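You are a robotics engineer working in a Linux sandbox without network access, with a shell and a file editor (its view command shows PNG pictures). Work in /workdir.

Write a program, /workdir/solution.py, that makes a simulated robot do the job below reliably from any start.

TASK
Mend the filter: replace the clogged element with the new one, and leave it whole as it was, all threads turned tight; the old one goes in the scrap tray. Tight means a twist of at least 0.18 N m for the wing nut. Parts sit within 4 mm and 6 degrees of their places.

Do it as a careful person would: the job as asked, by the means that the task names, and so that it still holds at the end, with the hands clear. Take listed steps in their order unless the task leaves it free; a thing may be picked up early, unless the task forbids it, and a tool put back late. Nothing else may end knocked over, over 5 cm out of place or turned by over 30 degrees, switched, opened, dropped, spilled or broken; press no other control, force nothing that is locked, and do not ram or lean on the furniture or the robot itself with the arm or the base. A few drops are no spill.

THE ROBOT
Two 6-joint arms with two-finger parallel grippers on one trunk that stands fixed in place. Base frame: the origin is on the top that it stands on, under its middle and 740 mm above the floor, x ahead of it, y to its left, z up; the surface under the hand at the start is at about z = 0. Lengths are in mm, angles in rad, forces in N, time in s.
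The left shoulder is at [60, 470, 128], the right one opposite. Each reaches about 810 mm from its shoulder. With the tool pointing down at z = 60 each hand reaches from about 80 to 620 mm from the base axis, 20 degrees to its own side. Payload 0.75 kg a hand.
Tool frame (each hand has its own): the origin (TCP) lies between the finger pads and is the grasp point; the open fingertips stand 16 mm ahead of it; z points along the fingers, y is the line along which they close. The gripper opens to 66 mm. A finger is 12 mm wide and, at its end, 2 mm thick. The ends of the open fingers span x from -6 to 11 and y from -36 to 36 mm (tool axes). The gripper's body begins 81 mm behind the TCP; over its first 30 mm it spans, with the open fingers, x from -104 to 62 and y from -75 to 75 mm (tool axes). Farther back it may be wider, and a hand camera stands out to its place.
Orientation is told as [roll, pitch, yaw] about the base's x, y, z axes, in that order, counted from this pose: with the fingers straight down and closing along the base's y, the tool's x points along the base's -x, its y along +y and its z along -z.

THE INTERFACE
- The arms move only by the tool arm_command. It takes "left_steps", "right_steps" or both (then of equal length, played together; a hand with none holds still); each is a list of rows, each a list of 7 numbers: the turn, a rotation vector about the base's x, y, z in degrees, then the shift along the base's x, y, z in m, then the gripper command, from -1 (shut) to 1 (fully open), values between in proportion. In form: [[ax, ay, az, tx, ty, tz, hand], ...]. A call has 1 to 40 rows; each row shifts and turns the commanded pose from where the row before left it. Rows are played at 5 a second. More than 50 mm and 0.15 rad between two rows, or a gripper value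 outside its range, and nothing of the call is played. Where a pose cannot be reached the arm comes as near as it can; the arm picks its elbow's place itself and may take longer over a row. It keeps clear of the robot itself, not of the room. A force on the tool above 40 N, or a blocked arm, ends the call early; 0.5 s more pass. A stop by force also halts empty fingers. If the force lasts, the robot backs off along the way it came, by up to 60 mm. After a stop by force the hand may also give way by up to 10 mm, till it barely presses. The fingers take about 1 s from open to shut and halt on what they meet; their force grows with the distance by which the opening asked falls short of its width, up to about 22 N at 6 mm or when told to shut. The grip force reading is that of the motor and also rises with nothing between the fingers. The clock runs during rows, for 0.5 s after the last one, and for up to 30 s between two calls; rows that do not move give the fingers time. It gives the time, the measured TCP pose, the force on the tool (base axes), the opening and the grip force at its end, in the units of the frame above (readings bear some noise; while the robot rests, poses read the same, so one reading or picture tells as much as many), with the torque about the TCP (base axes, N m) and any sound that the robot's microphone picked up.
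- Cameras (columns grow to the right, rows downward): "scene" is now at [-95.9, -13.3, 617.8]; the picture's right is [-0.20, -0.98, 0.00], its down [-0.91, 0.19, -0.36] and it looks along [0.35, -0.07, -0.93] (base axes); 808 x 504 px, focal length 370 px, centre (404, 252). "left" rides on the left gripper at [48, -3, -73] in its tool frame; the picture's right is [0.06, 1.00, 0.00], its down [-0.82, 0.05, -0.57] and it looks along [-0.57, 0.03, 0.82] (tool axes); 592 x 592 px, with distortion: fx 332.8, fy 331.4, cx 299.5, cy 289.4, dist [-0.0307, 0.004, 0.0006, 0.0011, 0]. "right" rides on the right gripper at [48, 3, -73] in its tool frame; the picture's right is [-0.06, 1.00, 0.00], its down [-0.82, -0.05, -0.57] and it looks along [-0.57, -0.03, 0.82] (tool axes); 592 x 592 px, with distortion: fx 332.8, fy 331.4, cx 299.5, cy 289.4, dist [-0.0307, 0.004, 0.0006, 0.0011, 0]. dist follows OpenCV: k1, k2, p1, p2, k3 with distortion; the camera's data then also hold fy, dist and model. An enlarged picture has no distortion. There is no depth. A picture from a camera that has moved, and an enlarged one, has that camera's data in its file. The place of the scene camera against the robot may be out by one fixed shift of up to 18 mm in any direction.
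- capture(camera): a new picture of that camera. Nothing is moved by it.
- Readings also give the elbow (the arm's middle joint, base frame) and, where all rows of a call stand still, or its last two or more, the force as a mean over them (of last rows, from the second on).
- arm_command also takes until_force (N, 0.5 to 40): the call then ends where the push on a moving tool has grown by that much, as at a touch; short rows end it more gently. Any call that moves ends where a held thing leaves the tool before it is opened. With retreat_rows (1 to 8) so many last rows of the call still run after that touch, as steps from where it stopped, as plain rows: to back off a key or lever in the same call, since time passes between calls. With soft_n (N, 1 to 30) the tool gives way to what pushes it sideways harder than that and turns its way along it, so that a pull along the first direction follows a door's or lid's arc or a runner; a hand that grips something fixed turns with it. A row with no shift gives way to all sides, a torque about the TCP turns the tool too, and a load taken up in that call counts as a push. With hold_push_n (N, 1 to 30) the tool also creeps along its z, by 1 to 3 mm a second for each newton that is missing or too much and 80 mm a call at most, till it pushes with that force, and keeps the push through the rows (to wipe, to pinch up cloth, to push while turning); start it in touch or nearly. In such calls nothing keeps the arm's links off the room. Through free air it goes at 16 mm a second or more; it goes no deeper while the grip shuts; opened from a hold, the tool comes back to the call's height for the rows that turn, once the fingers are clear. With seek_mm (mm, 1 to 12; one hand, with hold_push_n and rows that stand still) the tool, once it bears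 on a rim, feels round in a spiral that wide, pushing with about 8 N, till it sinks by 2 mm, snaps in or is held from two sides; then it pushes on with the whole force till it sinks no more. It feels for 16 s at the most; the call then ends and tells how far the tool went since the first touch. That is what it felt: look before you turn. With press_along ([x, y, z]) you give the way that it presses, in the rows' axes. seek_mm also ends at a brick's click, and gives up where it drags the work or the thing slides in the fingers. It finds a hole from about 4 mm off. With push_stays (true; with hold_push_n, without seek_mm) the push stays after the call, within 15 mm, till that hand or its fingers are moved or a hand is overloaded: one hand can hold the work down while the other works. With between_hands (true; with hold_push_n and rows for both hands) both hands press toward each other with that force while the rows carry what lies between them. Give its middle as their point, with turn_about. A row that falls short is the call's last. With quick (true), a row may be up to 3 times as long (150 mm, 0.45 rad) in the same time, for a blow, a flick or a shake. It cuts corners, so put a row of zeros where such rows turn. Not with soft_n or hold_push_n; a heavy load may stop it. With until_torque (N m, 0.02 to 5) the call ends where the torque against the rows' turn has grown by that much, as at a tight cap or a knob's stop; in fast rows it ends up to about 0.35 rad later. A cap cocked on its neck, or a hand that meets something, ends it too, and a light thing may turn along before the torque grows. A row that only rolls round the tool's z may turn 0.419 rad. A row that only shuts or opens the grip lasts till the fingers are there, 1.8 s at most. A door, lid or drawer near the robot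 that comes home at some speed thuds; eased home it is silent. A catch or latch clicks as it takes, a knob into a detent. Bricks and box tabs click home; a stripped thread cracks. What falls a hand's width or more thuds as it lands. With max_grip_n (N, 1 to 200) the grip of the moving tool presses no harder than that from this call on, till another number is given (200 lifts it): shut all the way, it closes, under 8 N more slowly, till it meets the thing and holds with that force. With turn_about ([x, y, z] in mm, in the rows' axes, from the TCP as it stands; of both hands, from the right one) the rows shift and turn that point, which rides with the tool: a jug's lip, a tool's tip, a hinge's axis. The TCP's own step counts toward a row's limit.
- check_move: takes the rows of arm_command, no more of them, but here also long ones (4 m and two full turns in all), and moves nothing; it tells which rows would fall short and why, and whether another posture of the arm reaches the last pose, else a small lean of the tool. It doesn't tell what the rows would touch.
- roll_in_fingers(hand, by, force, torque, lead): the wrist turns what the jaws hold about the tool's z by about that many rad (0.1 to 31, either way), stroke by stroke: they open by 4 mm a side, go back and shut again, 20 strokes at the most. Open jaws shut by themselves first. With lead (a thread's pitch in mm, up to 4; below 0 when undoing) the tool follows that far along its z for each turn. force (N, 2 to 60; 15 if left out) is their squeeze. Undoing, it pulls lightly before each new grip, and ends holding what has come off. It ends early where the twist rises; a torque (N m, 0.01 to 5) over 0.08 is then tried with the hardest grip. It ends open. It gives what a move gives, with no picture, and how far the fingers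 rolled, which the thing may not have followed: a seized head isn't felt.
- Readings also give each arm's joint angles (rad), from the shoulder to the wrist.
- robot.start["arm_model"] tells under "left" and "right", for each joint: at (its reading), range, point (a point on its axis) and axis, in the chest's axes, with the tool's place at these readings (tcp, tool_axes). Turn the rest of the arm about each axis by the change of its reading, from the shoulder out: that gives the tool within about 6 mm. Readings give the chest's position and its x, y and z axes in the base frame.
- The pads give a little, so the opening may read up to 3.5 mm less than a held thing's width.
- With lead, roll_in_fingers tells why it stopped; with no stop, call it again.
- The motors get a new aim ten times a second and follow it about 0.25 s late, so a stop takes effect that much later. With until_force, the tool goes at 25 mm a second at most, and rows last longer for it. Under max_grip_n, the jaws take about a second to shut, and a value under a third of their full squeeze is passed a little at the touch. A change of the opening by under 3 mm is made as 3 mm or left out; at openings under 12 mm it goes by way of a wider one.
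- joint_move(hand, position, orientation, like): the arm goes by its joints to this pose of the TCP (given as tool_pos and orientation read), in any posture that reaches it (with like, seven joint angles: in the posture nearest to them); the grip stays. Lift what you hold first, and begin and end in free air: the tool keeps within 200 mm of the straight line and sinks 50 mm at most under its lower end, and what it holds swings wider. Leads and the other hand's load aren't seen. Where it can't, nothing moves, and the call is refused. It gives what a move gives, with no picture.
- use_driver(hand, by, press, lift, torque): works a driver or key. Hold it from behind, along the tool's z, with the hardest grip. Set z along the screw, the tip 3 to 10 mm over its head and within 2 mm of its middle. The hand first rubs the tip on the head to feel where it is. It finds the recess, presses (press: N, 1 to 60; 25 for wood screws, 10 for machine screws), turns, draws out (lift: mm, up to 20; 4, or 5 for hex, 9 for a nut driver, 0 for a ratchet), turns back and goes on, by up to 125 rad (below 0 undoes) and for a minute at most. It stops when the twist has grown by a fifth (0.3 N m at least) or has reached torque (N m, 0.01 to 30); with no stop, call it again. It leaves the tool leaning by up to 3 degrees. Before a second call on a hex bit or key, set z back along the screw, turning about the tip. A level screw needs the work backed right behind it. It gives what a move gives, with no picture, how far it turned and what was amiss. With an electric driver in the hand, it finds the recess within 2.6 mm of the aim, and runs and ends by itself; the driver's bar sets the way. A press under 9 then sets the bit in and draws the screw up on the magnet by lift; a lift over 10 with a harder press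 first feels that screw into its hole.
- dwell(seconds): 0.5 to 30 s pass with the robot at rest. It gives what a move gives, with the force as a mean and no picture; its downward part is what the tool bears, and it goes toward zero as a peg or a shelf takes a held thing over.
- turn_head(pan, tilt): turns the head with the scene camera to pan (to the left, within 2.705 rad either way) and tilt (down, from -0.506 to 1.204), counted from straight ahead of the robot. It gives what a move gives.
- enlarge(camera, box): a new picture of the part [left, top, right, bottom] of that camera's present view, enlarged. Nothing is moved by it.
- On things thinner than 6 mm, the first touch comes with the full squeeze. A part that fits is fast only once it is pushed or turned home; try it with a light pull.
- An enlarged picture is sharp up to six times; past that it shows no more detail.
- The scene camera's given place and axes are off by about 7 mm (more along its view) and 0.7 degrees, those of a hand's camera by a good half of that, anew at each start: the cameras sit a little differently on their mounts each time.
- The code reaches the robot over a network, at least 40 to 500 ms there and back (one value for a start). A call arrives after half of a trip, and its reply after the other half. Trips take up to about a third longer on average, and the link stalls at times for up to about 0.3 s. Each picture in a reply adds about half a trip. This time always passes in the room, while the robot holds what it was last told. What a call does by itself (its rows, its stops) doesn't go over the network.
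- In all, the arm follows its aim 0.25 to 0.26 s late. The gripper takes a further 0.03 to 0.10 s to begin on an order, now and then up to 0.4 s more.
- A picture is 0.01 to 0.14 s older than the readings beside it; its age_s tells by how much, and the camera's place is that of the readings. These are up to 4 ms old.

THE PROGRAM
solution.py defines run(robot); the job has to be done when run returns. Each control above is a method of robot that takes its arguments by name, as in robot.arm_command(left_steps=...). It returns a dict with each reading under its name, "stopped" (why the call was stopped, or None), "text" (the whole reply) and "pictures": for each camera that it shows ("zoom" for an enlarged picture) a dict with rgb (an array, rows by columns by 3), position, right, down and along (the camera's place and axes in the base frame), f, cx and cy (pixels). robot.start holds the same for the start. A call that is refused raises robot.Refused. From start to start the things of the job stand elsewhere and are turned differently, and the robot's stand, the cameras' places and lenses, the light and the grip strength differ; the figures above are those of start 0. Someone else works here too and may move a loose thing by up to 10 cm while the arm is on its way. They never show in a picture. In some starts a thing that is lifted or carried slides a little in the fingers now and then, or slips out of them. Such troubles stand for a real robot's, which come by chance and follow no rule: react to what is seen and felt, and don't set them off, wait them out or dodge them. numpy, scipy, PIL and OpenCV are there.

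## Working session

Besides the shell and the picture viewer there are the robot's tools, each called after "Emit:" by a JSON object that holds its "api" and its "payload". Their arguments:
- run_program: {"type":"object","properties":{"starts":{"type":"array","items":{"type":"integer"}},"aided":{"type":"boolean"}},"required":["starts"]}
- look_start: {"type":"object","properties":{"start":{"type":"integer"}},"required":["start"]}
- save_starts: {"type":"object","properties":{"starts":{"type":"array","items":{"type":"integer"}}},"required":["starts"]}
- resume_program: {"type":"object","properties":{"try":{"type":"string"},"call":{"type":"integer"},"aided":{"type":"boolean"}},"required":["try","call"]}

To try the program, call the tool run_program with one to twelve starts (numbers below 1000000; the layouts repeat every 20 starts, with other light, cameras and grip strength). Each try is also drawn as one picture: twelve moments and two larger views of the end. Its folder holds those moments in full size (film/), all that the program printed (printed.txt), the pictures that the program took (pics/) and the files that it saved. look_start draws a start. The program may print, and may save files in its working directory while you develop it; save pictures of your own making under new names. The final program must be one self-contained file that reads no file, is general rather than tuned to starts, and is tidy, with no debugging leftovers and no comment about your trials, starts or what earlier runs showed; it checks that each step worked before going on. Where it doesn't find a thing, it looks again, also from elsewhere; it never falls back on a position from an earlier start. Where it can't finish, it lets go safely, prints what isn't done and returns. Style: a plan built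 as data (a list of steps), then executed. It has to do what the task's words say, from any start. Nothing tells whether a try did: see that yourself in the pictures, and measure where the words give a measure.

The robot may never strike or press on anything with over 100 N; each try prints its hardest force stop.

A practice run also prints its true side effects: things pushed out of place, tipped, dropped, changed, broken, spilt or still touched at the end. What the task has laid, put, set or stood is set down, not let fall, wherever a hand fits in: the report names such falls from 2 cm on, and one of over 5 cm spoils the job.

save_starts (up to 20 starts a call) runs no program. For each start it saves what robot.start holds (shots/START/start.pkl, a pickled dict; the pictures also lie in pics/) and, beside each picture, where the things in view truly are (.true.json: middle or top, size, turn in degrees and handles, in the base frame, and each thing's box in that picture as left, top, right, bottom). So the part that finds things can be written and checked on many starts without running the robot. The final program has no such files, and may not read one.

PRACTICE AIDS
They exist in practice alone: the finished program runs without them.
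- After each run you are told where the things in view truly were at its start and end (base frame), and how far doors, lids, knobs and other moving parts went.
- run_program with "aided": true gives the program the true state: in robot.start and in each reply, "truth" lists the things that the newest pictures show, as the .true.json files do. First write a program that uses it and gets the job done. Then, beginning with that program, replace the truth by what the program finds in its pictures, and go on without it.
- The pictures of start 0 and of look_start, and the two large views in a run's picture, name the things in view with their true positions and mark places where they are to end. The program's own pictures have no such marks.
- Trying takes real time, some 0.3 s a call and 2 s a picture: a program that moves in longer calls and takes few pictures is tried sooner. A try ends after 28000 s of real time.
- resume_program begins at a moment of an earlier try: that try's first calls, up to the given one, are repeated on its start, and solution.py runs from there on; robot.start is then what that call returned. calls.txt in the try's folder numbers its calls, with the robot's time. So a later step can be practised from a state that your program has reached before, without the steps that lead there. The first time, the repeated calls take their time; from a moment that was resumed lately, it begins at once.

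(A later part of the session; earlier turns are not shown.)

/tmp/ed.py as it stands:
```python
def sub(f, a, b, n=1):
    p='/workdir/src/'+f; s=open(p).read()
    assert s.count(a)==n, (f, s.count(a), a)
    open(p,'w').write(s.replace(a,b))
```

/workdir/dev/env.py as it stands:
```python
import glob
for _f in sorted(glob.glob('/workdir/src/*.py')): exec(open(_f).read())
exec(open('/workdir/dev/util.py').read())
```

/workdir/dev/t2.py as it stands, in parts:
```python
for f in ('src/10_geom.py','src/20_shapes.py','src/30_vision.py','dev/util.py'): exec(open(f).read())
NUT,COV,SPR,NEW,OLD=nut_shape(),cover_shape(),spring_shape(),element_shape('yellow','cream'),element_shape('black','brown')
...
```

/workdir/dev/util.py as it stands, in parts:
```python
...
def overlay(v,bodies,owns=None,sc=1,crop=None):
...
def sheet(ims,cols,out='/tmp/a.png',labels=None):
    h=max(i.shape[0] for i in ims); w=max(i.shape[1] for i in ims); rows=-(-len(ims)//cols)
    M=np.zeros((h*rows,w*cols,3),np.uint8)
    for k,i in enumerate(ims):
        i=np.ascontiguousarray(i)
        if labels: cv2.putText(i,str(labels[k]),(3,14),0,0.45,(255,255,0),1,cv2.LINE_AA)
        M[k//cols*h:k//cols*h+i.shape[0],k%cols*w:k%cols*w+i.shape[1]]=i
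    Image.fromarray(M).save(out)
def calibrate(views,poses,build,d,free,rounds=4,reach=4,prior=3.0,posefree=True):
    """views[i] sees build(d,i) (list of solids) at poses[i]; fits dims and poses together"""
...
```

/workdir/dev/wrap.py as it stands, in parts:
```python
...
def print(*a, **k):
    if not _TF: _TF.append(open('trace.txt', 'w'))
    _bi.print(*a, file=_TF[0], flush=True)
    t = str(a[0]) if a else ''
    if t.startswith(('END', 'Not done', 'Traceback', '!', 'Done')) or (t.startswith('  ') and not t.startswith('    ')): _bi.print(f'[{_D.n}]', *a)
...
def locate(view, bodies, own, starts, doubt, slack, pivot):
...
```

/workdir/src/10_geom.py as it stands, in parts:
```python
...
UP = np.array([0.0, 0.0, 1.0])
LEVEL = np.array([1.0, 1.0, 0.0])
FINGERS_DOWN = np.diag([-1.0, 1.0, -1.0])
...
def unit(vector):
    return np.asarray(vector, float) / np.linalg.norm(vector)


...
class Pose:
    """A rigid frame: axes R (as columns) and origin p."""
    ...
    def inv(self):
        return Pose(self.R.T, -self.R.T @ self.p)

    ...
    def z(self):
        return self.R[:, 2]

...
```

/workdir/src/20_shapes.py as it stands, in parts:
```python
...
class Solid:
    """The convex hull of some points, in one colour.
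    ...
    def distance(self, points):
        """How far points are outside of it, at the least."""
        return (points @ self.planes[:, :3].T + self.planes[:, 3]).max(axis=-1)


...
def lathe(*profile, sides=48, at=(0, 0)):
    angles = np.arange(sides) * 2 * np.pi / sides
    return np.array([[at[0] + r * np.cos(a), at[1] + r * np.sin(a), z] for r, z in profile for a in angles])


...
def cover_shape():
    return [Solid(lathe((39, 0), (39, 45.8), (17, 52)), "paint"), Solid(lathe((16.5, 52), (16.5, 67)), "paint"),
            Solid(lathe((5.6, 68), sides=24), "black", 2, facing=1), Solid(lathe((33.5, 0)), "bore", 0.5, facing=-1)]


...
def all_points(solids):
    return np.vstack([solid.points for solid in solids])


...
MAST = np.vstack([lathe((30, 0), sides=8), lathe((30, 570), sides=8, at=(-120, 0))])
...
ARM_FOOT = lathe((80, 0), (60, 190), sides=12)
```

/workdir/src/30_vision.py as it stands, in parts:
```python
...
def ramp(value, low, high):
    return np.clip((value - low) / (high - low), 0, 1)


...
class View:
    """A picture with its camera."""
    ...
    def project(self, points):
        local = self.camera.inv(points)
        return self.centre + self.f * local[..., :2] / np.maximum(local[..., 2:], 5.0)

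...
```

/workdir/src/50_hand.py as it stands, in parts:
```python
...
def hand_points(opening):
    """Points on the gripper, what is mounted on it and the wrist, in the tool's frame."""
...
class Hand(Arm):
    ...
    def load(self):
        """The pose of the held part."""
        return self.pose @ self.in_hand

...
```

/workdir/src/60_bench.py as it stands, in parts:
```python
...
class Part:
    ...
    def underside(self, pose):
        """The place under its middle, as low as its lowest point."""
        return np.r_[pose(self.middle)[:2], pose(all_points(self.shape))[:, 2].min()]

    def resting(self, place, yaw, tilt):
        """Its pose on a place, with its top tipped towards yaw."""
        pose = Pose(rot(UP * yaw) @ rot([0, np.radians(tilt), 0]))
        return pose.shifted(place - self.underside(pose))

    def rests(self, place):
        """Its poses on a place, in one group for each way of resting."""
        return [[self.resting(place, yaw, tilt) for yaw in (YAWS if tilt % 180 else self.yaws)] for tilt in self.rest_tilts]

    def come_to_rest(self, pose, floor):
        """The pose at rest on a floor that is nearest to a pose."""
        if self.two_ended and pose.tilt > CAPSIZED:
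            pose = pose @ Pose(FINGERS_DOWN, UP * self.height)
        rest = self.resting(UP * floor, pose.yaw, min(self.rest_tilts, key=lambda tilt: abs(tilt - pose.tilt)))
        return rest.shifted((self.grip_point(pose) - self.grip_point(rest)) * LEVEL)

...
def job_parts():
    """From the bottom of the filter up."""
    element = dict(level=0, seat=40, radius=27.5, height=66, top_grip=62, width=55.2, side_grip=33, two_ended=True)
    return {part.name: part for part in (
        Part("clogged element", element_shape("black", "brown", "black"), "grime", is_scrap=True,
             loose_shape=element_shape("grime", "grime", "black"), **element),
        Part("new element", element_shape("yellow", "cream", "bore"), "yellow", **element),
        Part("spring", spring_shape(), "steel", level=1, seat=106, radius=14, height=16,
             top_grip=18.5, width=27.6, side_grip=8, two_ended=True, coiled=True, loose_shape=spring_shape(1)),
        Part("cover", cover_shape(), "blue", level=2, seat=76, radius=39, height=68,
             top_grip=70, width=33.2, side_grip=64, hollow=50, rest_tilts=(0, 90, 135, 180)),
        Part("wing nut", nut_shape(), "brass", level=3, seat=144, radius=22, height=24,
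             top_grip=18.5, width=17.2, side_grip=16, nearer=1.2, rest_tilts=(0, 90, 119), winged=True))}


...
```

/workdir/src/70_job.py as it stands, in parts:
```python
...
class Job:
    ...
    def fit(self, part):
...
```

```bash
cd /workdir && cat > /tmp/ev2.py <<'E'
exec(open('/workdir/dev/env.py').read())
import pickle
ev=pickle.load(open('/tmp/ev.pkl','rb'))
seen=set()
for e in ev:
    if "robot's body" not in str(e[6]): continue
    key=(e[0],tuple(np.round(np.array(e[3])/12)))
    if key in seen: continue
    seen.add(key)
    pose=Pose(Rotation.from_euler('xyz',e[4]).as_matrix()@FINGERS_DOWN,e[3])
    sh=np.array([60,470 if e[2]=='left' else -470,128.])
    wrist = pose([0, 0, -200])
    forearm = wrist - UP * 45 + np.outer((50, 100), unit((sh - wrist) * LEVEL))
    P=np.vstack([pose(hand_points(66.)),forearm])
    out=[]
    for nm,c in (('mast',MAST),('foot',ARM_FOOT+sh*LEVEL),('other',ARM_FOOT+sh*LEVEL*[1,-1,1])):
        d=Solid(c).distance(P); k=d.argmin()
        if d[k]<120: out.append(f'{nm} {d[k]:.0f} tool{pose.inv(P[k]).round()} w{P[k].round()}')
    print(e[0][4:],e[1],e[2][0],np.round(e[3]),' ; '.join(out))
E
python3 /tmp/ev2.py
```

```text
start3 188 l [ 39.  90. 178.] mast -12 tool[-106.  -23. -105.] w[-47.  13. 274.]
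start3 189 l [ 29.  99. 172.] mast -8 tool[-106.   -0. -105.] w[-42.  15. 272.]
start3 190 l [ 18. 107. 164.] mast -6 tool[-106.   23. -105.] w[-38.  13. 268.]
start24 570 r [ 88. -54. 137.] mast -7 tool[ -17.   52. -240.] w[-50.  -4. 335.]
start6 392 l [ 11. -82. 122.] mast 1 tool[ 62. -12. -66.] w[-16. -21. 184.]
start6 619 l [-49. 374.  87.] foot 47 tool[11. 36. 16.] w[ -8. 374.  82.]
start6 622 l [-49. 375.  77.] foot 45 tool[11. 36. 16.] w[ -8. 375.  73.]
start6 637 l [-36. 362.  82.] foot 45 tool[11. 36. 16.] w[  4. 366.  76.]
start6 652 l [-32. 360.  90.] foot 46 tool[11. 36. 16.] w[  8. 364.  82.]
start7 499 r [-45. 139. 120.] mast 4 tool[   0.   75. -111.] w[-45.  33. 202.]
start36 439 l [109.   1.  75.] mast 14 tool[-35.  75. -81.] w[  2.  36. 101.]
start100 496 r [-13. -83. 115.] mast -14 tool[ 30. -75. -81.] w[-36. -12. 202.]
start100 501 r [-31. -69.  68.] mast 5 tool[ 62.  12. -66.] w[-30. -34. 153.]
start100 851 r [ 79.  36. 204.] mast -16 tool[  17.   52. -200.] w[-80.   8. 334.]
start102 298 r [ 48. -58.  53.] mast 34 tool[11. 36. 16.] w[ 50. -17.  49.]
start105 1036 l [ 36. 279.  57.] foot 34 tool[   7.   90. -138.] w[-20. 412. 137.]
start105 1127 r [ 71. -23.  64.] mast 20 tool[ 62.  12. -66.] w[  6. -38. 127.]
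start105 1130 l [ 56. -18. 101.] mast 18 tool[ 62.  12. -66.] w[ -1. -35. 170.]
start105 1136 r [ 57. -20.  92.] mast 14 tool[ 62.  12. -66.] w[ -7. -35. 156.]
start105 1148 r [ 60. -21.  86.] mast 14 tool[ 30.  58. -81.] w[  3.  20. 164.]
start105 1151 r [ 59. -18.  80.] mast 13 tool[ 62.  12. -66.] w[ -5. -34. 143.]
start105 1154 l [ 54. -16. 101.] mast 15 tool[ 62.  12. -66.] w[ -4. -33. 170.]
start105 1218 r [74. 24. 52.] mast 21 tool[ 62.  12. -66.] w[ 22. -15. 116.]
start105 1223 l [70. 29. 62.] mast 25 tool[ 30.  58. -81.] w[  9.  41. 145.]
start105 1231 r [72. 26. 34.] mast 6 tool[-70. -23. -81.] w[  7. -14. 112.]
start111 261 l [ 68. 288.  42.] foot 43 tool[ 30. -75. -81.] w[ 37. 364. 121.]
start111 489 l [ 30. 197.  41.] mast 25 tool[ -17.  -52. -240.] w[ 11.  11. 200.]
start111 502 l [ 25. 200.  48.] mast 11 tool[ -17.  -52. -240.] w[ -7.  14. 206.]
start117 597 l [  8. -89.  43.] mast 15 tool[  30.  -58. -111.] w[-37. -45. 155.]
start117 604 l [  8. -91.  43.] mast 19 tool[ 30.  58. -81.] w[ 14. -25. 124.]
start117 609 r [ 10. -88.  57.] mast 18 tool[ 62.  12. -90.] w[-41. -46. 146.]
start117 686 r [ 140. -333.   69.] foot 28 tool[ 30. -75. -81.] w[ 122. -406.  155.]
start117 691 r [ 154. -334.   58.] foot 23 tool[ -57.   79. -150.] w[ 107. -411.  213.]
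start119 349 l [ 25. 318.  96.] foot 26 tool[ 25. -66. -55.] w[ 15. 390. 148.]
start119 483 l [-21. 334.  92.] foot 36 tool[ 30. -75. -81.] w[-27. 423. 163.]
start119 506 l [-91. 357.  99.] foot 78 tool[ 13. -46.  -5.] w[-71. 399. 108.]
```

View /workdir/start0/pics/000_scene.png

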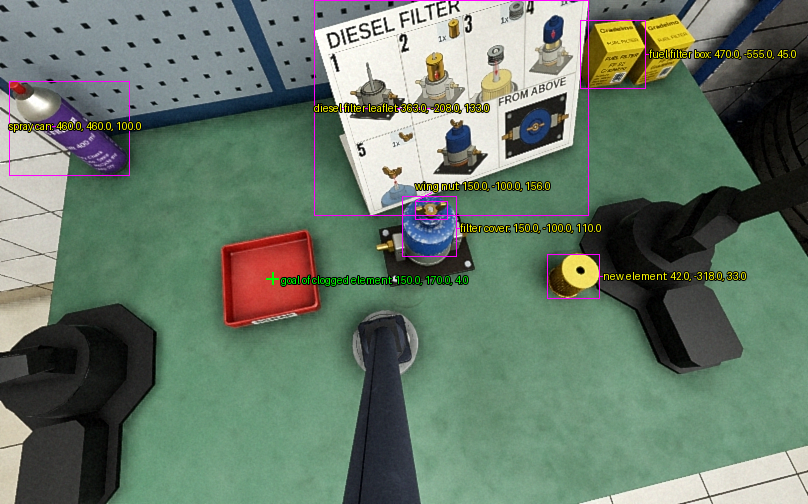

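```bash
cd /workdir && cat dev/plan.py && cat > /tmp/cv1.py <<'E'
exec(open('/workdir/dev/env.py').read())
import pickle
V=pickle.load(open('/tmp/coverviews.pkl','rb'))
print(len(V), [ (type(x), getattr(x,'shape',None)) for x in V[0]], V[0][5].keys(), V[0][7].keys())
for v in V: print(v[0][4:],v[1],v[2],round(v[3],2),round(Pose(*v[7]['pose']).tilt), end=' | ')
E
python3 /tmp/cv1.py
```

```text
exec(open('/workdir/dev/env.py').read())
import time
class R:
    Refused=Exception
    def __init__(s,k): s.start=pickle.load(open(f'/workdir/shots/{k}/start.pkl','rb'))
S0=pickle.load(open('/workdir/runs/017_start5/snaps.pkl','rb'))
def mock(k):
    job=Job(R(k)); b=job.bench
    T={}
    for f in glob.glob(f'/workdir/shots/{k}/pics/*.true.json'):
        for t in json.load(open(f))['things']: T[t['name']]=t
    c=T['filter cover']; b.filter=standing(np.r_[c['centre'][:2],0],np.radians(c['yaw']+90))
    t=T.get('scrap tray',{'top':[c['centre'][0],c['centre'][1]+270],'yaw':-90}); b.tray=standing(np.r_[t.get('top',t.get('centre'))[:2],0],np.radians(t['yaw']+90))
    l=T['diesel filter leaflet']; b.leaflet=standing(np.r_[l['centre'][:2],0],np.radians(l['yaw']+90))
    for n in ("clogged element","spring","cover","wing nut"): b.note(b.parts[n],b.seat_of(b.parts[n]))
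    b.note(b.parts['new element'],standing(np.r_[T['new element']['centre'][:2],0]))
    v=View.__new__(View); v.__dict__.update(S0['overview']); v.camera=Pose(*v.camera); v.rgb=np.ones(v.rgb.shape,np.float32)*TABLE_GREEN.astype(np.float32); b.overview=v
    return job
def aside(job,part,grip,out):
    b=job.bench; h=grip.hand
    h.hold(part,grip.pose,grip.last_lean)
    L=b.landing(h,True); tag=''
    if L is None: L=b.landing(h,False); tag='!'
    if L is None: out.append('NOLANDING'); h.held=None; return False
    b.note(part,L[1]@h.in_hand); h.held=None
    out.append(f'{h.side[0]}{grip.last_lean:.0f}c{b.handiest(h,part,[L[1]])[0]:.0f}>{tag}({L[0][0]:.0f},{L[0][1]:.0f})t{part.pose.tilt:.0f}'); return True
def pick(job,part,out):
    b=job.bench
    for _ in range(8):
        g=b.way_on(part,part.pose)
        if g and not part.fallen: out.append(f'{g.hand.side[0]}{g.last_lean}'); return True
        g=g or b.any_grip(part)
        if not g:
            t0=time.time(); g,push=b.way_out(part)
            if not g: out.append('NOGRIP'); return False
            out.append(f'NUDGE{g.hand.side[0]}{push[:2].round()}({time.time()-t0:.1f}s)'); b.note(part,part.pose.shifted(unit(push)*NUDGE)); continue
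        if not aside(job,part,g,out): return False
    out.append('LOOP'); return False
if __name__=='__main__' and len(sys.argv)==1:
  for k in range(20):
    t0=time.time(); job=mock(k); b=job.bench; out=[]
    for n in ('wing nut','cover','spring'):
        p=b.parts[n]; g=b.route(p,p.pose,None,ALL_LEANS); out.append('|'+n[:3]); aside(job,p,g,out)
    for n in ('clogged element','new element','spring','cover','wing nut'):
        p=b.parts[n]; out.append('|'+n[:3]); pick(job,p,out); b.note(p,b.goal_of(p))
    print(k,b.filter.p[:2],' '.join(out),f'{time.time()-t0:.1f}s')
104 [(<class 'str'>, None), (<class 'int'>, None), (<class 'str'>, None), (<class 'numpy.float64'>, ()), (<class 'numpy.ndarray'>, (504, 808, 3)), (<class 'dict'>, None), (<class 'tuple'>, None), (<class 'dict'>, None)] dict_keys(['f', 'centre', 'gains', 'size']) dict_keys(['n', 'who', 'name', 'cam', 'gains', 'own', 'doubt', 'slack', 'pivot', 'starts', 'pose', 'share', 'bodies'])
start13 245 search_table 0.59 90 | start13 251 search_table 0.52 89 | start13 265 search_table 0.73 91 | start14 180 search_table 0.79 179 | start2 262 search_table 0.51 136 | start2 276 search_table 0.55 136 | start2 288 search_table 0.59 137 | start2 310 search_table 0.48 138 | start2 315 search_table 0.51 140 | start2 326 search_table 0.62 137 | start6 196 search_table 0.7 89 | start6 202 search_table 0.69 89 | start6 213 search_table 0.72 90 | start77 346 search_table 0.77 179 | start77 348 sight 0.49 177 | start77 350 sight 0.58 179 | start77 354 sight 0.56 179 | start77 368 sight 0.65 91 | start77 370 sight 0.52 92 | start77 379 sight 0.6 90 | start100 239 search_table 0.63 138 | start100 246 search_table 0.62 138 | start100 252 search_table 0.56 139 | start100 258 search_table 0.61 139 | start100 283 search_table 0.5 138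 | start100 289 search_table 0.53 137 | start100 561 sight 0.63 140 | start100 563 sight 0.56 141 | start100 614 search_table 0.58 135 | start100 625 search_table 0.48 137 | start100 637 search_table 0.49 138 | start100 724 search_table 0.53 137 | start100 788 search_table 0.62 135 | start100 799 search_table 0.49 138 | start100 845 sight 0.6 140 | start100 866 sight 0.64 91 | start100 868 sight 0.52 93 | start100 878 sight 0.48 91 | start100 880 sight 0.7 91 | start100 897 search_table 0.77 91 | start100 903 search_table 0.74 91 | start100 910 search_table 0.77 91 | start100 921 search_table 0.69 91 | start100 926 search_table 0.61 91 | start100 962 search_table 0.5 92 | start100 971 search_table 0.59 92 | start100 974 sight 0.67 91 | start100 976 sight 0.54 93 | start100 999 search_table 0.74 92 | start100 1017 search_table 0.69 91 | start100 1049 search_table 0.49 135 | start100 1060 search_table 0.53 92 | start100 1073 sight 0.68 91 | start100 1075 sight 0.5 93 | start100 1084 sight 0.49 90 | start105 670 search_table 0.54 136 | start105 678 search_table 0.53 136 | start105 686 search_table 0.52 136 | start105 696 search_table 0.71 139 | start105 708 search_table 0.58 137 | start105 713 search_table 0.59 138 | start105 747 search_table 0.51 140 | start105 1018 sight 0.62 140 | start105 1020 sight 0.61 140 | start105 1027 sight 0.55 140 | start111 177 search_table 0.76 179 | start111 402 sight 0.64 146 | start111 404 sight 0.73 179 | start111 406 sight 0.63 147 | start111 408 sight 0.72 179 | start111 416 sight 0.58 178 | start111 418 sight 0.58 178 | start111 425 sight 0.58 178 | start111 445 search_table 0.77 90 | start111 447 sight 0.87 95 | start111 449 sight 0.79 94 | start111 460 sight 0.81 89 | start111 475 sight 0.74 94 | start111 477 sight 0.61 91 | start111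 479 sight 0.57 91 | start111 488 sight 0.53 90 | start111 492 sight 0.65 91 | start111 494 sight 0.55 91 | start111 507 sight 0.55 91 | start113 295 search_table 0.72 139 | start113 302 search_table 0.76 139 | start113 508 sight 0.65 141 | start113 510 sight 0.64 140 | start113 520 sight 0.59 140 | start113 541 search_table 0.59 138 | start113 548 search_table 0.6 138 | start113 556 search_table 0.58 138 | start113 564 search_table 0.55 138 | start113 584 search_table 0.48 137 | start113 590 search_table 0.49 135 | start113 624 sight 0.57 140 | start113 626 sight 0.58 140 | start113 686 search_table 0.49 137 | start113 913 sight 0.57 140 | start113 1015 sight 0.74 141 | start113 1017 sight 0.59 141 | start113 1028 sight 0.48 138 | start119 181 search_table 0.71 179 | start119 187 search_table 0.75 179 | 
```

```bash
cd /workdir && cat > /tmp/cv2.py <<'E'
exec(open('/workdir/dev/env.py').read())
import pickle
V=pickle.load(open('/tmp/coverviews.pkl','rb'))
_sh=shade
def shade(rgb,c):
    if c=='inside':
        return ramp(rgb[...,1]+5,95,60)
    if c=='inside2':
        return ramp(rgb[...,2]+5,135,95)
    return _sh(rgb,c)
def mk(v):
    w=View.__new__(View); w.__dict__.update(v[5]); w.rgb=v[4].astype(np.float32); w.camera=Pose(*v[6]); return w
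def shape(inner,r=33.5,w=0.5,round_=False):
    body=lathe((39,0),(39,45.8),(17,52)) if not round_ else lathe((39,0),(39,44),(37,47),(17,52))
    return [Solid(body,"paint"),Solid(lathe((16.5,52),(16.5,67)),"paint"),Solid(lathe((5.6,68),sides=24),"black",2,facing=1),Solid(lathe((r,0)),inner,w,facing=-1)]
opts={'old':shape('bore'),'w0':shape('bore',w=0),'in':shape('inside',32.5),'in2':shape('inside2',32.5),'w0r':shape('bore',w=0,round_=True)}
res={k:[] for k in opts}; ims=[]; lab=[]
for v in V:
    w=mk(v); r=v[7]
    B=[([Solid(p.astype(float),c,ww,f) for p,c,ww,f in S],Pose(*P)) for S,P in r['bodies']]
    for k,S in opts.items():
        B[r['own']]=(S,Pose(*r['pose']))
        p,s=fit(w,B,r['own'],r['slack'],r['pivot'],reaches=(9,6,4,3,3))
        res[k].append((s,p.tilt,v[2]=='sight'))
        if k=='in' and v[2]=='sight' and len(ims)<24 and (v[1]%4<2):
            B[r['own']]=(S,p); px=w.project(p(all_points(S))); lo=px.min(0)-15; hi=px.max(0)+15
            im=overlay(w,B,[r['own']],crop=[*lo,*hi]); ims.append(cv2.resize(im,(300,int(300*im.shape[0]/im.shape[1])))[:330]); lab.append(f'{v[0][9:]} {v[1]} {s:.2f} t{p.tilt:.0f}')
for k in res:
    a=np.array(res[k]); print(k,end=': ')
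    for lo,hi in((80,100),(125,150),(170,181)):
        for sg in (0,1):
            m=(a[:,1]>lo)&(a[:,1]<hi)&(a[:,2]==sg); print(f'[{lo} {"hand" if sg else "scene"} n{m.sum()} {a[m,0].mean():.2f} min {a[m,0].min():.2f} t{np.median(a[m,1]):.0f}]',end=' ')
    print()
sheet(ims,6,'/tmp/a.png',lab)
E
python3 /tmp/cv2.py
```

```text
Traceback (most recent call last):
  File "/tmp/cv2.py", line 1, in <module>
    exec(open('/workdir/dev/env.py').read())
    ~~~~^^^^^^^^^^^^^^^^^^^^^^^^^^^^^^^^^^^^
  File "<string>", line 2, in <module>
  File "<string>", line 7, in <module>
  File "/tmp/cv2.py", line 23, in <module>
    p,s=fit(w,B,r['own'],r['slack'],r['pivot'],reaches=(9,6,4,3,3))
        ~~~^^^^^^^^^^^^^^^^^^^^^^^^^^^^^^^^^^^^^^^^^^^^^^^^^^^^^^^^
  File "<string>", line 183, in fit
  File "<string>", line 127, in outline_points
  File "<string>", line 117, in paint
AttributeError: module 'cv2' has no attribute 'convexHull' (consider renaming '/tmp/cv2.py' if it has the same name as a library you intended to import). Did you mean: 'ConvexHull'?
```

View /tmp/a.png

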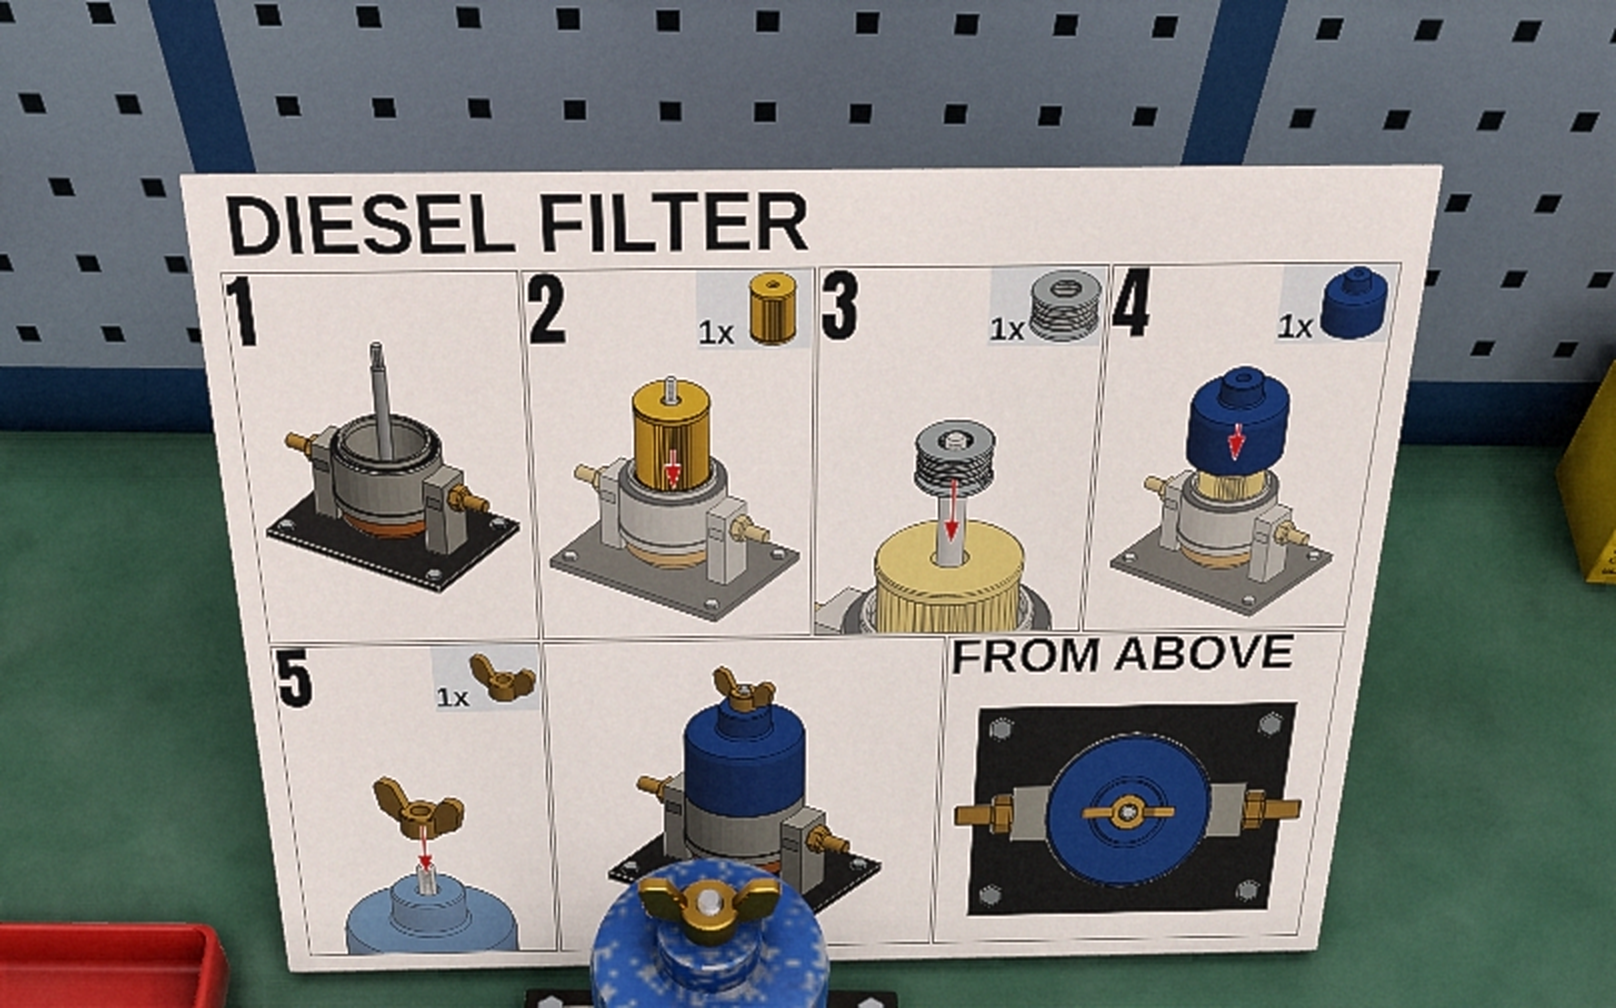

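```bash
cd /workdir && mv /tmp/cv2.py /tmp/cover_fit.py && rm -f /tmp/__pycache__/cv2* && python3 /tmp/cover_fit.py
```

```text
old: [80 scene n17 0.68 min 0.49 t91] [80 hand n22 0.61 min 0.47 t91] [125 scene n35 0.60 min 0.49 t139] [125 hand n15 0.60 min 0.47 t140] [170 scene n5 0.75 min 0.71 t178] [170 hand n8 0.60 min 0.50 t178] 
w0: [80 scene n17 0.75 min 0.58 t91] [80 hand n22 0.61 min 0.47 t91] [125 scene n35 0.75 min 0.49 t138] [125 hand n15 0.87 min 0.73 t140] [170 scene n5 0.93 min 0.89 t178] [170 hand n8 0.87 min 0.83 t178] 
in: [80 scene n17 0.64 min 0.43 t92] [80 hand n22 0.61 min 0.47 t91] [125 scene n35 0.61 min 0.47 t139] [125 hand n15 0.64 min 0.47 t140] [170 scene n5 0.84 min 0.81 t177] [170 hand n8 0.69 min 0.63 t178] 
in2: [80 scene n17 0.66 min 0.46 t92] [80 hand n22 0.61 min 0.47 t91] [125 scene n35 0.61 min 0.47 t139] [125 hand n15 0.64 min 0.46 t140] [170 scene n5 0.86 min 0.82 t177] [170 hand n8 0.68 min 0.60 t178] 
w0r: [80 scene n17 0.78 min 0.64 t91] [80 hand n22 0.62 min 0.43 t91] [125 scene n35 0.80 min 0.46 t139] [125 hand n15 0.90 min 0.82 t140] [170 scene n5 0.93 min 0.90 t179] [170 hand n8 0.88 min 0.83 t179] 
```

```bash
cd /workdir && sed -i "s/if k=='in' and v\[2\]=='sight' and len(ims)<24 and (v\[1\]%4<2):/if k=='w0r' and v[2]=='sight' and len(ims)<18 and 80<p.tilt<100:/" /tmp/cover_fit.py && python3 /tmp/cover_fit.py >/dev/null
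```

```text
(no output)
```

View /tmp/a.png

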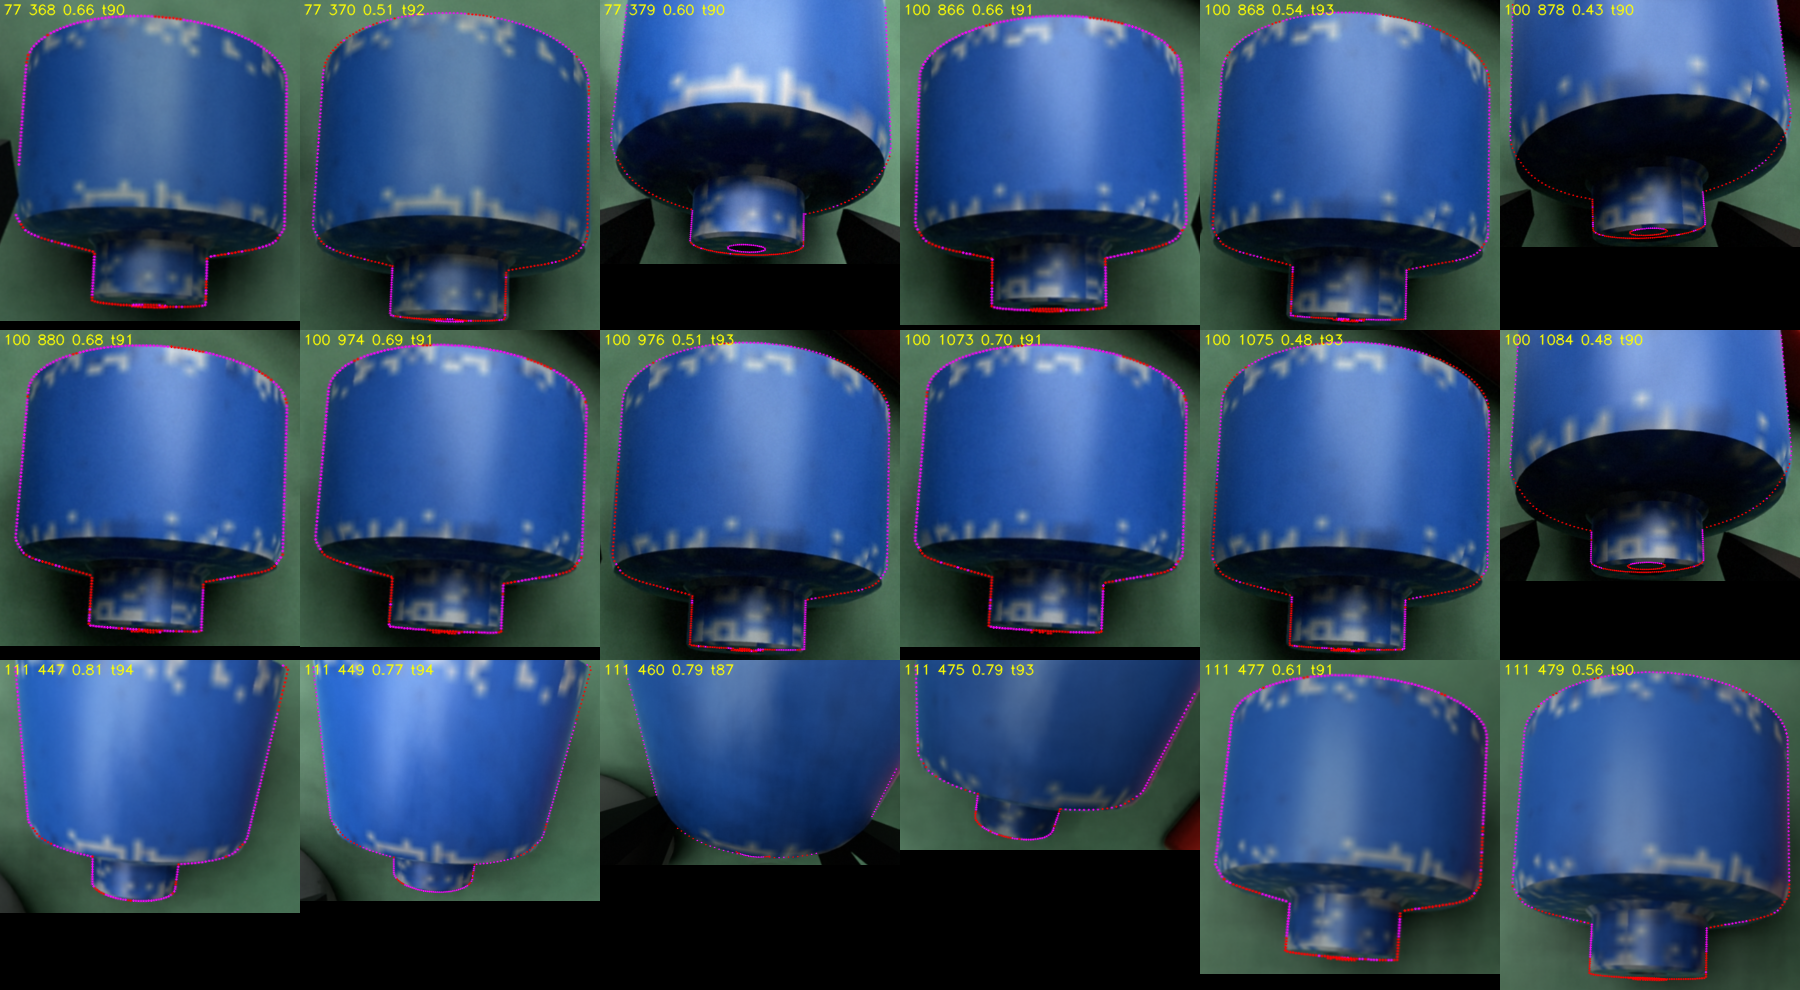

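```bash
cd /workdir && cat > /tmp/cover_cal.py <<'E'
exec(open('/workdir/dev/env.py').read())
import pickle
V=pickle.load(open('/tmp/coverviews.pkl','rb'))
def mk(v):
    w=View.__new__(View); w.__dict__.update(v[5]); w.rgb=v[4].astype(np.float32); w.camera=Pose(*v[6]); return w
def build(d,i=0):
    return [Solid(lathe((39,0),(d['r0'],d['h0']),(d['r1'],d['h1'])),"paint"),Solid(lathe((d['rn'],52),(d['rn'],d['hn'])),"paint"),Solid(lathe((5.6,68),sides=24),"black",2,facing=1)]
d=dict(r0=39,h0=45.8,r1=19,h1=52,rn=16.5,hn=67)
S=[v for v in V if v[2]=='sight' or v[3]>0.6]
views=[mk(v) for v in S]; poses=[Pose(*v[7]['pose']) for v in S]
d=calibrate(views,poses,build,d,['r0','h0','r1','h1','rn','hn'],rounds=5,reach=6)
d=calibrate(views,poses,build,d,['r0','h0','r1','h1','rn','hn'],rounds=3,reach=4)
res=[]
for v in V:
    w=mk(v); r=v[7]
    B=[([Solid(p.astype(float),c,ww,f) for p,c,ww,f in S],Pose(*P)) for S,P in r['bodies']]
    B[r['own']]=(build(d),Pose(*r['pose']))
    p,s=fit(w,B,r['own'],r['slack'],r['pivot'],reaches=(9,6,4,3,3)); res.append((s,p.tilt,v[2]=='sight'))
a=np.array(res)
for lo,hi in((80,100),(125,150),(170,181)):
    for sg in (0,1):
        m=(a[:,1]>lo)&(a[:,1]<hi)&(a[:,2]==sg); print(f'[{lo} {"hand" if sg else "scene"} n{m.sum()} {a[m,0].mean():.2f} min {a[m,0].min():.2f} t{np.median(a[m,1]):.0f}]',end=' ')
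E
python3 /tmp/cover_cal.py
```

```text
rms 0.76 {'r0': 39.18, 'h0': 45.52, 'r1': 29.67, 'h1': 49.14, 'rn': 16.76, 'hn': 66.41}
rms 0.57 {'r0': 39.15, 'h0': 45.26, 'r1': 30.78, 'h1': 48.89, 'rn': 16.76, 'hn': 66.23}
[80 scene n17 0.76 min 0.62 t91] [80 hand n22 0.65 min 0.51 t91] [125 scene n35 0.77 min 0.43 t139] [125 hand n15 0.89 min 0.82 t140] [170 scene n5 0.93 min 0.89 t178] [170 hand n8 0.87 min 0.83 t178] 
```

```bash
cd /workdir && python3 - <<'E'
exec(open('/tmp/ed.py').read())
sub('20_shapes.py','''    return [Solid(lathe((39, 0), (39, 45.8), (17, 52)), "paint"), Solid(lathe((16.5, 52), (16.5, 67)), "paint"),
            Solid(lathe((5.6, 68), sides=24), "black", 2, facing=1), Solid(lathe((33.5, 0)), "bore", 0.5, facing=-1)]''',
'''    return [Solid(lathe((39, 0), (39, 45.8), (31, 49), (17, 52)), "paint"), Solid(lathe((16.5, 52), (16.5, 67)), "paint"),
            Solid(lathe((5.6, 68), sides=24), "black", 2, facing=1)]''')
sub('60_bench.py','rest_tilts=(0, 90, 135, 180)','rest_tilts=(0, 90, 140, 180)')
sub('60_bench.py','''        rest = self.resting(UP * floor, pose.yaw, min(self.rest_tilts, key=lambda tilt: abs(tilt - pose.tilt)))
''','''        tilt = min(self.rest_tilts, key=lambda tilt: abs(tilt - pose.tilt))
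        rest = self.resting(UP * floor, np.arctan2(pose.z[1], pose.z[0]) if tilt % 180 else pose.yaw, tilt)
''')
E
cat > /tmp/cover_conf.py <<'E'
exec(open('/workdir/dev/env.py').read())
import pickle
V=pickle.load(open('/tmp/coverviews.pkl','rb'))
def mk(v):
    w=View.__new__(View); w.__dict__.update(v[5]); w.rgb=v[4].astype(np.float32); w.camera=Pose(*v[6]); return w
part=job_parts()['cover']
def one(v):
    w=mk(v); r=v[7]; P=Pose(*r['pose'])
    B=[([Solid(p.astype(float),c,ww,f) for p,c,ww,f in S],Pose(*Q)) for S,Q in r['bodies']]
    B[r['own']]=(part.shape,P); out=[]
    for g in part.rests(part.underside(P)*LEVEL):
        p,s=locate(w,B,r['own'],g,30,r['slack'],part.middle); s*=ramp(abs(part.underside(p)[2]-3),38,16); out.append(f'{s:.2f}/{p.tilt:3.0f}')
    return f'{v[0][9:]:>4} {v[1]:5} {v[2][:5]} t{P.tilt:3.0f}  '+'  '.join(out)
from multiprocessing import Pool
S=[v for k,v in enumerate(V) if (v[2]=='sight' and v[7]['doubt']>10) or (v[2]!='sight' and k%2==0)]
print('\n'.join(Pool(6).map(one,S)))
E
python3 /tmp/cover_conf.py
```

```text
  13   245 searc t 90  0.16/  0  0.64/ 90  0.32/140  0.20/180
  13   265 searc t 91  0.10/  0  0.73/ 91  0.26/140  0.11/180
   2   262 searc t136  0.20/  0  0.23/ 90  0.88/141  0.27/180
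   2   288 searc t137  0.31/  1  0.28/ 90  0.96/140  0.34/179
   2   315 searc t140  0.13/  0  0.25/ 90  0.63/142  0.14/180
   6   196 searc t 89  0.18/  0  0.67/ 90  0.42/140  0.21/180
   6   213 searc t 90  0.18/  0  0.71/ 91  0.33/140  0.22/180
  77   348 sight t177  0.22/  3  0.23/ 91  0.71/149  0.82/179
  77   368 sight t 91  0.16/  3  0.64/ 91  0.35/144  0.21/177
 100   239 searc t138  0.21/  0  0.25/ 90  0.91/140  0.33/180
 100   252 searc t139  0.14/  0  0.26/ 90  0.81/140  0.19/180
 100   283 searc t138  0.15/  0  0.28/ 91  0.69/139  0.25/180
 100   561 sight t140  0.35/  3  0.33/ 93  0.94/140  0.60/170
 100   614 searc t135  0.41/  0  0.48/ 90  1.00/140  0.43/180
 100   637 searc t138  0.21/  0  0.49/ 90  0.72/140  0.17/180
 100   788 searc t135  0.43/  0  0.53/ 90  0.99/140  0.41/180
 100   866 sight t 91  0.20/  5  0.62/ 91  0.32/144  0.27/175
 100   880 sight t 91  0.14/  2  0.69/ 91  0.30/141  0.23/177
 100   903 searc t 91  0.35/  0  0.83/ 90  0.37/140  0.50/180
 100   921 searc t 91  0.14/  0  0.77/ 90  0.35/140  0.20/180
 100   962 searc t 92  0.25/  1  0.61/ 90  0.28/140  0.21/180
 100   974 sight t 91  0.19/  2  0.67/ 91  0.34/143  0.18/177
 100   999 searc t 92  0.36/  1  0.82/ 90  0.36/140  0.48/180
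 100  1049 searc t135  0.26/  0  1.00/ 90  0.47/140  0.28/180
 100  1073 sight t 91  0.18/  1  0.69/ 91  0.34/142  0.21/178
 105   678 searc t136  0.24/  0  0.28/ 90  0.82/140  0.31/180
 105   696 searc t139  0.30/  1  0.31/ 90  0.93/140  0.46/179
 105   713 searc t138  0.12/  0  0.32/ 90  0.66/138  0.14/180
 105  1018 sight t140  0.33/  5  0.31/ 92  0.87/139  0.41/176
 111   402 sight t146  0.28/  6  0.22/ 88  0.74/146  0.89/176
 111   404 sight t179  0.24/  5  0.28/ 89  0.65/134  0.94/178
 111   406 sight t147  0.27/  5  0.27/ 96  0.89/150  0.88/176
 111   408 sight t179  0.26/  2  0.26/ 90  0.62/134  0.89/178
 111   416 sight t178  0.43/ 10  0.27/ 92  0.74/151  0.87/178
 111   447 sight t 95  0.19/  0  0.86/ 94  0.40/138  0.24/180
 111   475 sight t 94  0.16/  1  0.74/ 94  0.44/138  0.25/179
 111   477 sight t 91  0.16/  2  0.60/ 91  0.37/143  0.26/177
 111   492 sight t 91  0.17/  1  0.67/ 91  0.36/143  0.27/177
 113   295 searc t139  0.37/  0  0.27/ 90  0.94/141  0.41/179
 113   508 sight t141  0.24/  6  0.28/ 90  0.85/140  0.32/177
 113   548 searc t138  0.19/  1  0.31/ 90  0.89/140  0.24/180
 113   564 searc t138  0.21/  1  0.30/ 90  0.86/140  0.21/180
 113   590 searc t135  0.34/  0  0.48/ 90  0.52/141  0.25/179
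 113   624 sight t140  0.27/ 10  0.37/ 92  0.86/140  0.52/170
 113   913 sight t140  0.32/ 11  0.33/ 91  0.85/140  0.45/176
 113  1015 sight t141  0.29/  1  0.30/ 93  0.90/139  0.45/178
 119   181 searc t179  0.45/  1  0.22/ 90  0.49/140  0.91/179
```

```bash
cd /workdir && for d in runs/029_*; do echo "== $d: $(grep -h '^! DROP' $d/trace.txt | sed 's/! DROP //; s/ from.*//' | tr '\n' ',') $(grep -h '^Done\|^Not done' $d/trace.txt | cut -c1-60)"; grep -h '^  [a-z]' $d/trace.txt | sort | uniq -c | sort -rn; done
```

```text
== runs/029_start100: wing nut,cover,spring,clogged element,new element, Not done: put the wing nut on; tighten the wing nut; take th
     10   the wing nut is out of reach
      4   the cover is not where it was
      3   the hand met something on its way
      1   the wing nut has slipped out of the fingers
      1   the spring has slipped out of the fingers
      1   the new element has slipped out of the fingers
      1   the cover lies otherwise than thought
      1   the cover is not to be seen
      1   the cover has slipped out of the fingers
      1   the clogged element has slipped out of the fingers
== runs/029_start102: wing nut,spring,new element, Done: the filter is mended.
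      3   the fingers do not get down beside the spring
      1   the wing nut has slipped out of the fingers
      1   the spring has slipped out of the fingers
      1   the new element has slipped out of the fingers
== runs/029_start104: cover,clogged element, Done: the filter is mended.
      4   the clogged element is not where it was
      4   the clogged element is not to be seen
      1   the hand met something on its way
      1   the cover has slipped out of the fingers
      1   the clogged element has slipped out of the fingers
== runs/029_start105: wing nut,cover,clogged element, Not done: put the wing nut on; tighten the wing nut; take th
      9   the hand met something on its way
      4   the wing nut is not to be seen
      1   the wing nut has slipped out of the fingers
      1   the fingers do not get down beside the wing nut
      1   the cover lies otherwise than thought
      1   the cover has slipped out of the fingers
      1   the cover did not come down on its place
      1   the clogged element has slipped out of the fingers
== runs/029_start106: clogged element, Done: the filter is mended.
      1   the clogged element has slipped out of the fingers
== runs/029_start108: wing nut, Not done: unscrew the wing nut; take the cover off; take the
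      9   the wing nut is not to be seen
      1   the wing nut has slipped out of the fingers
== runs/029_start110: wing nut,cover,spring,new element, Done: the filter is mended.
      2   the new element has slipped out of the fingers
      1   the wing nut has slipped out of the fingers
      1   the spring has slipped out of the fingers
      1   the cover has slipped out of the fingers
== runs/029_start111: cover,clogged element, Not done: put the cover back; put the wing nut on; tighten t
      6   the cover lies otherwise than thought
      2   the fingers do not get down beside the cover
      1   the hand met something on its way
      1   the fingers do not get down beside the clogged element
      1   the cover is not where it was
      1   the cover has slipped out of the fingers
      1   the clogged element has slipped out of the fingers
== runs/029_start113: wing nut,cover,new element, Not done: put the cover back; put the wing nut on; tighten t
      6   the cover is not where it was
      2   the cover is not to be seen
      2   the cover has slipped out of the fingers
      1   the wing nut has slipped out of the fingers
      1   the new element has slipped out of the fingers
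      1   the hand met something on its way
== runs/029_start114: new element, Done: the filter is mended.
      1   the new element lies otherwise than thought
      1   the new element has slipped out of the fingers
== runs/029_start117: wing nut,spring,clogged element, Done: the filter is mended.
      4   the hand met something on its way
      2   the fingers do not get down beside the spring
      2   the clogged element is not where it was
      1   the wing nut has slipped out of the fingers
      1   the spring has slipped out of the fingers
      1   the clogged element has slipped out of the fingers
== runs/029_start119: wing nut,cover,clogged element, Not done: put the clogged element in the scrap tray; fit the
      7   the hand met something on its way
      2   the clogged element is not where it was
      1   the wing nut has slipped out of the fingers
      1   the cover has slipped out of the fingers
      1   the clogged element has slipped out of the fingers
```

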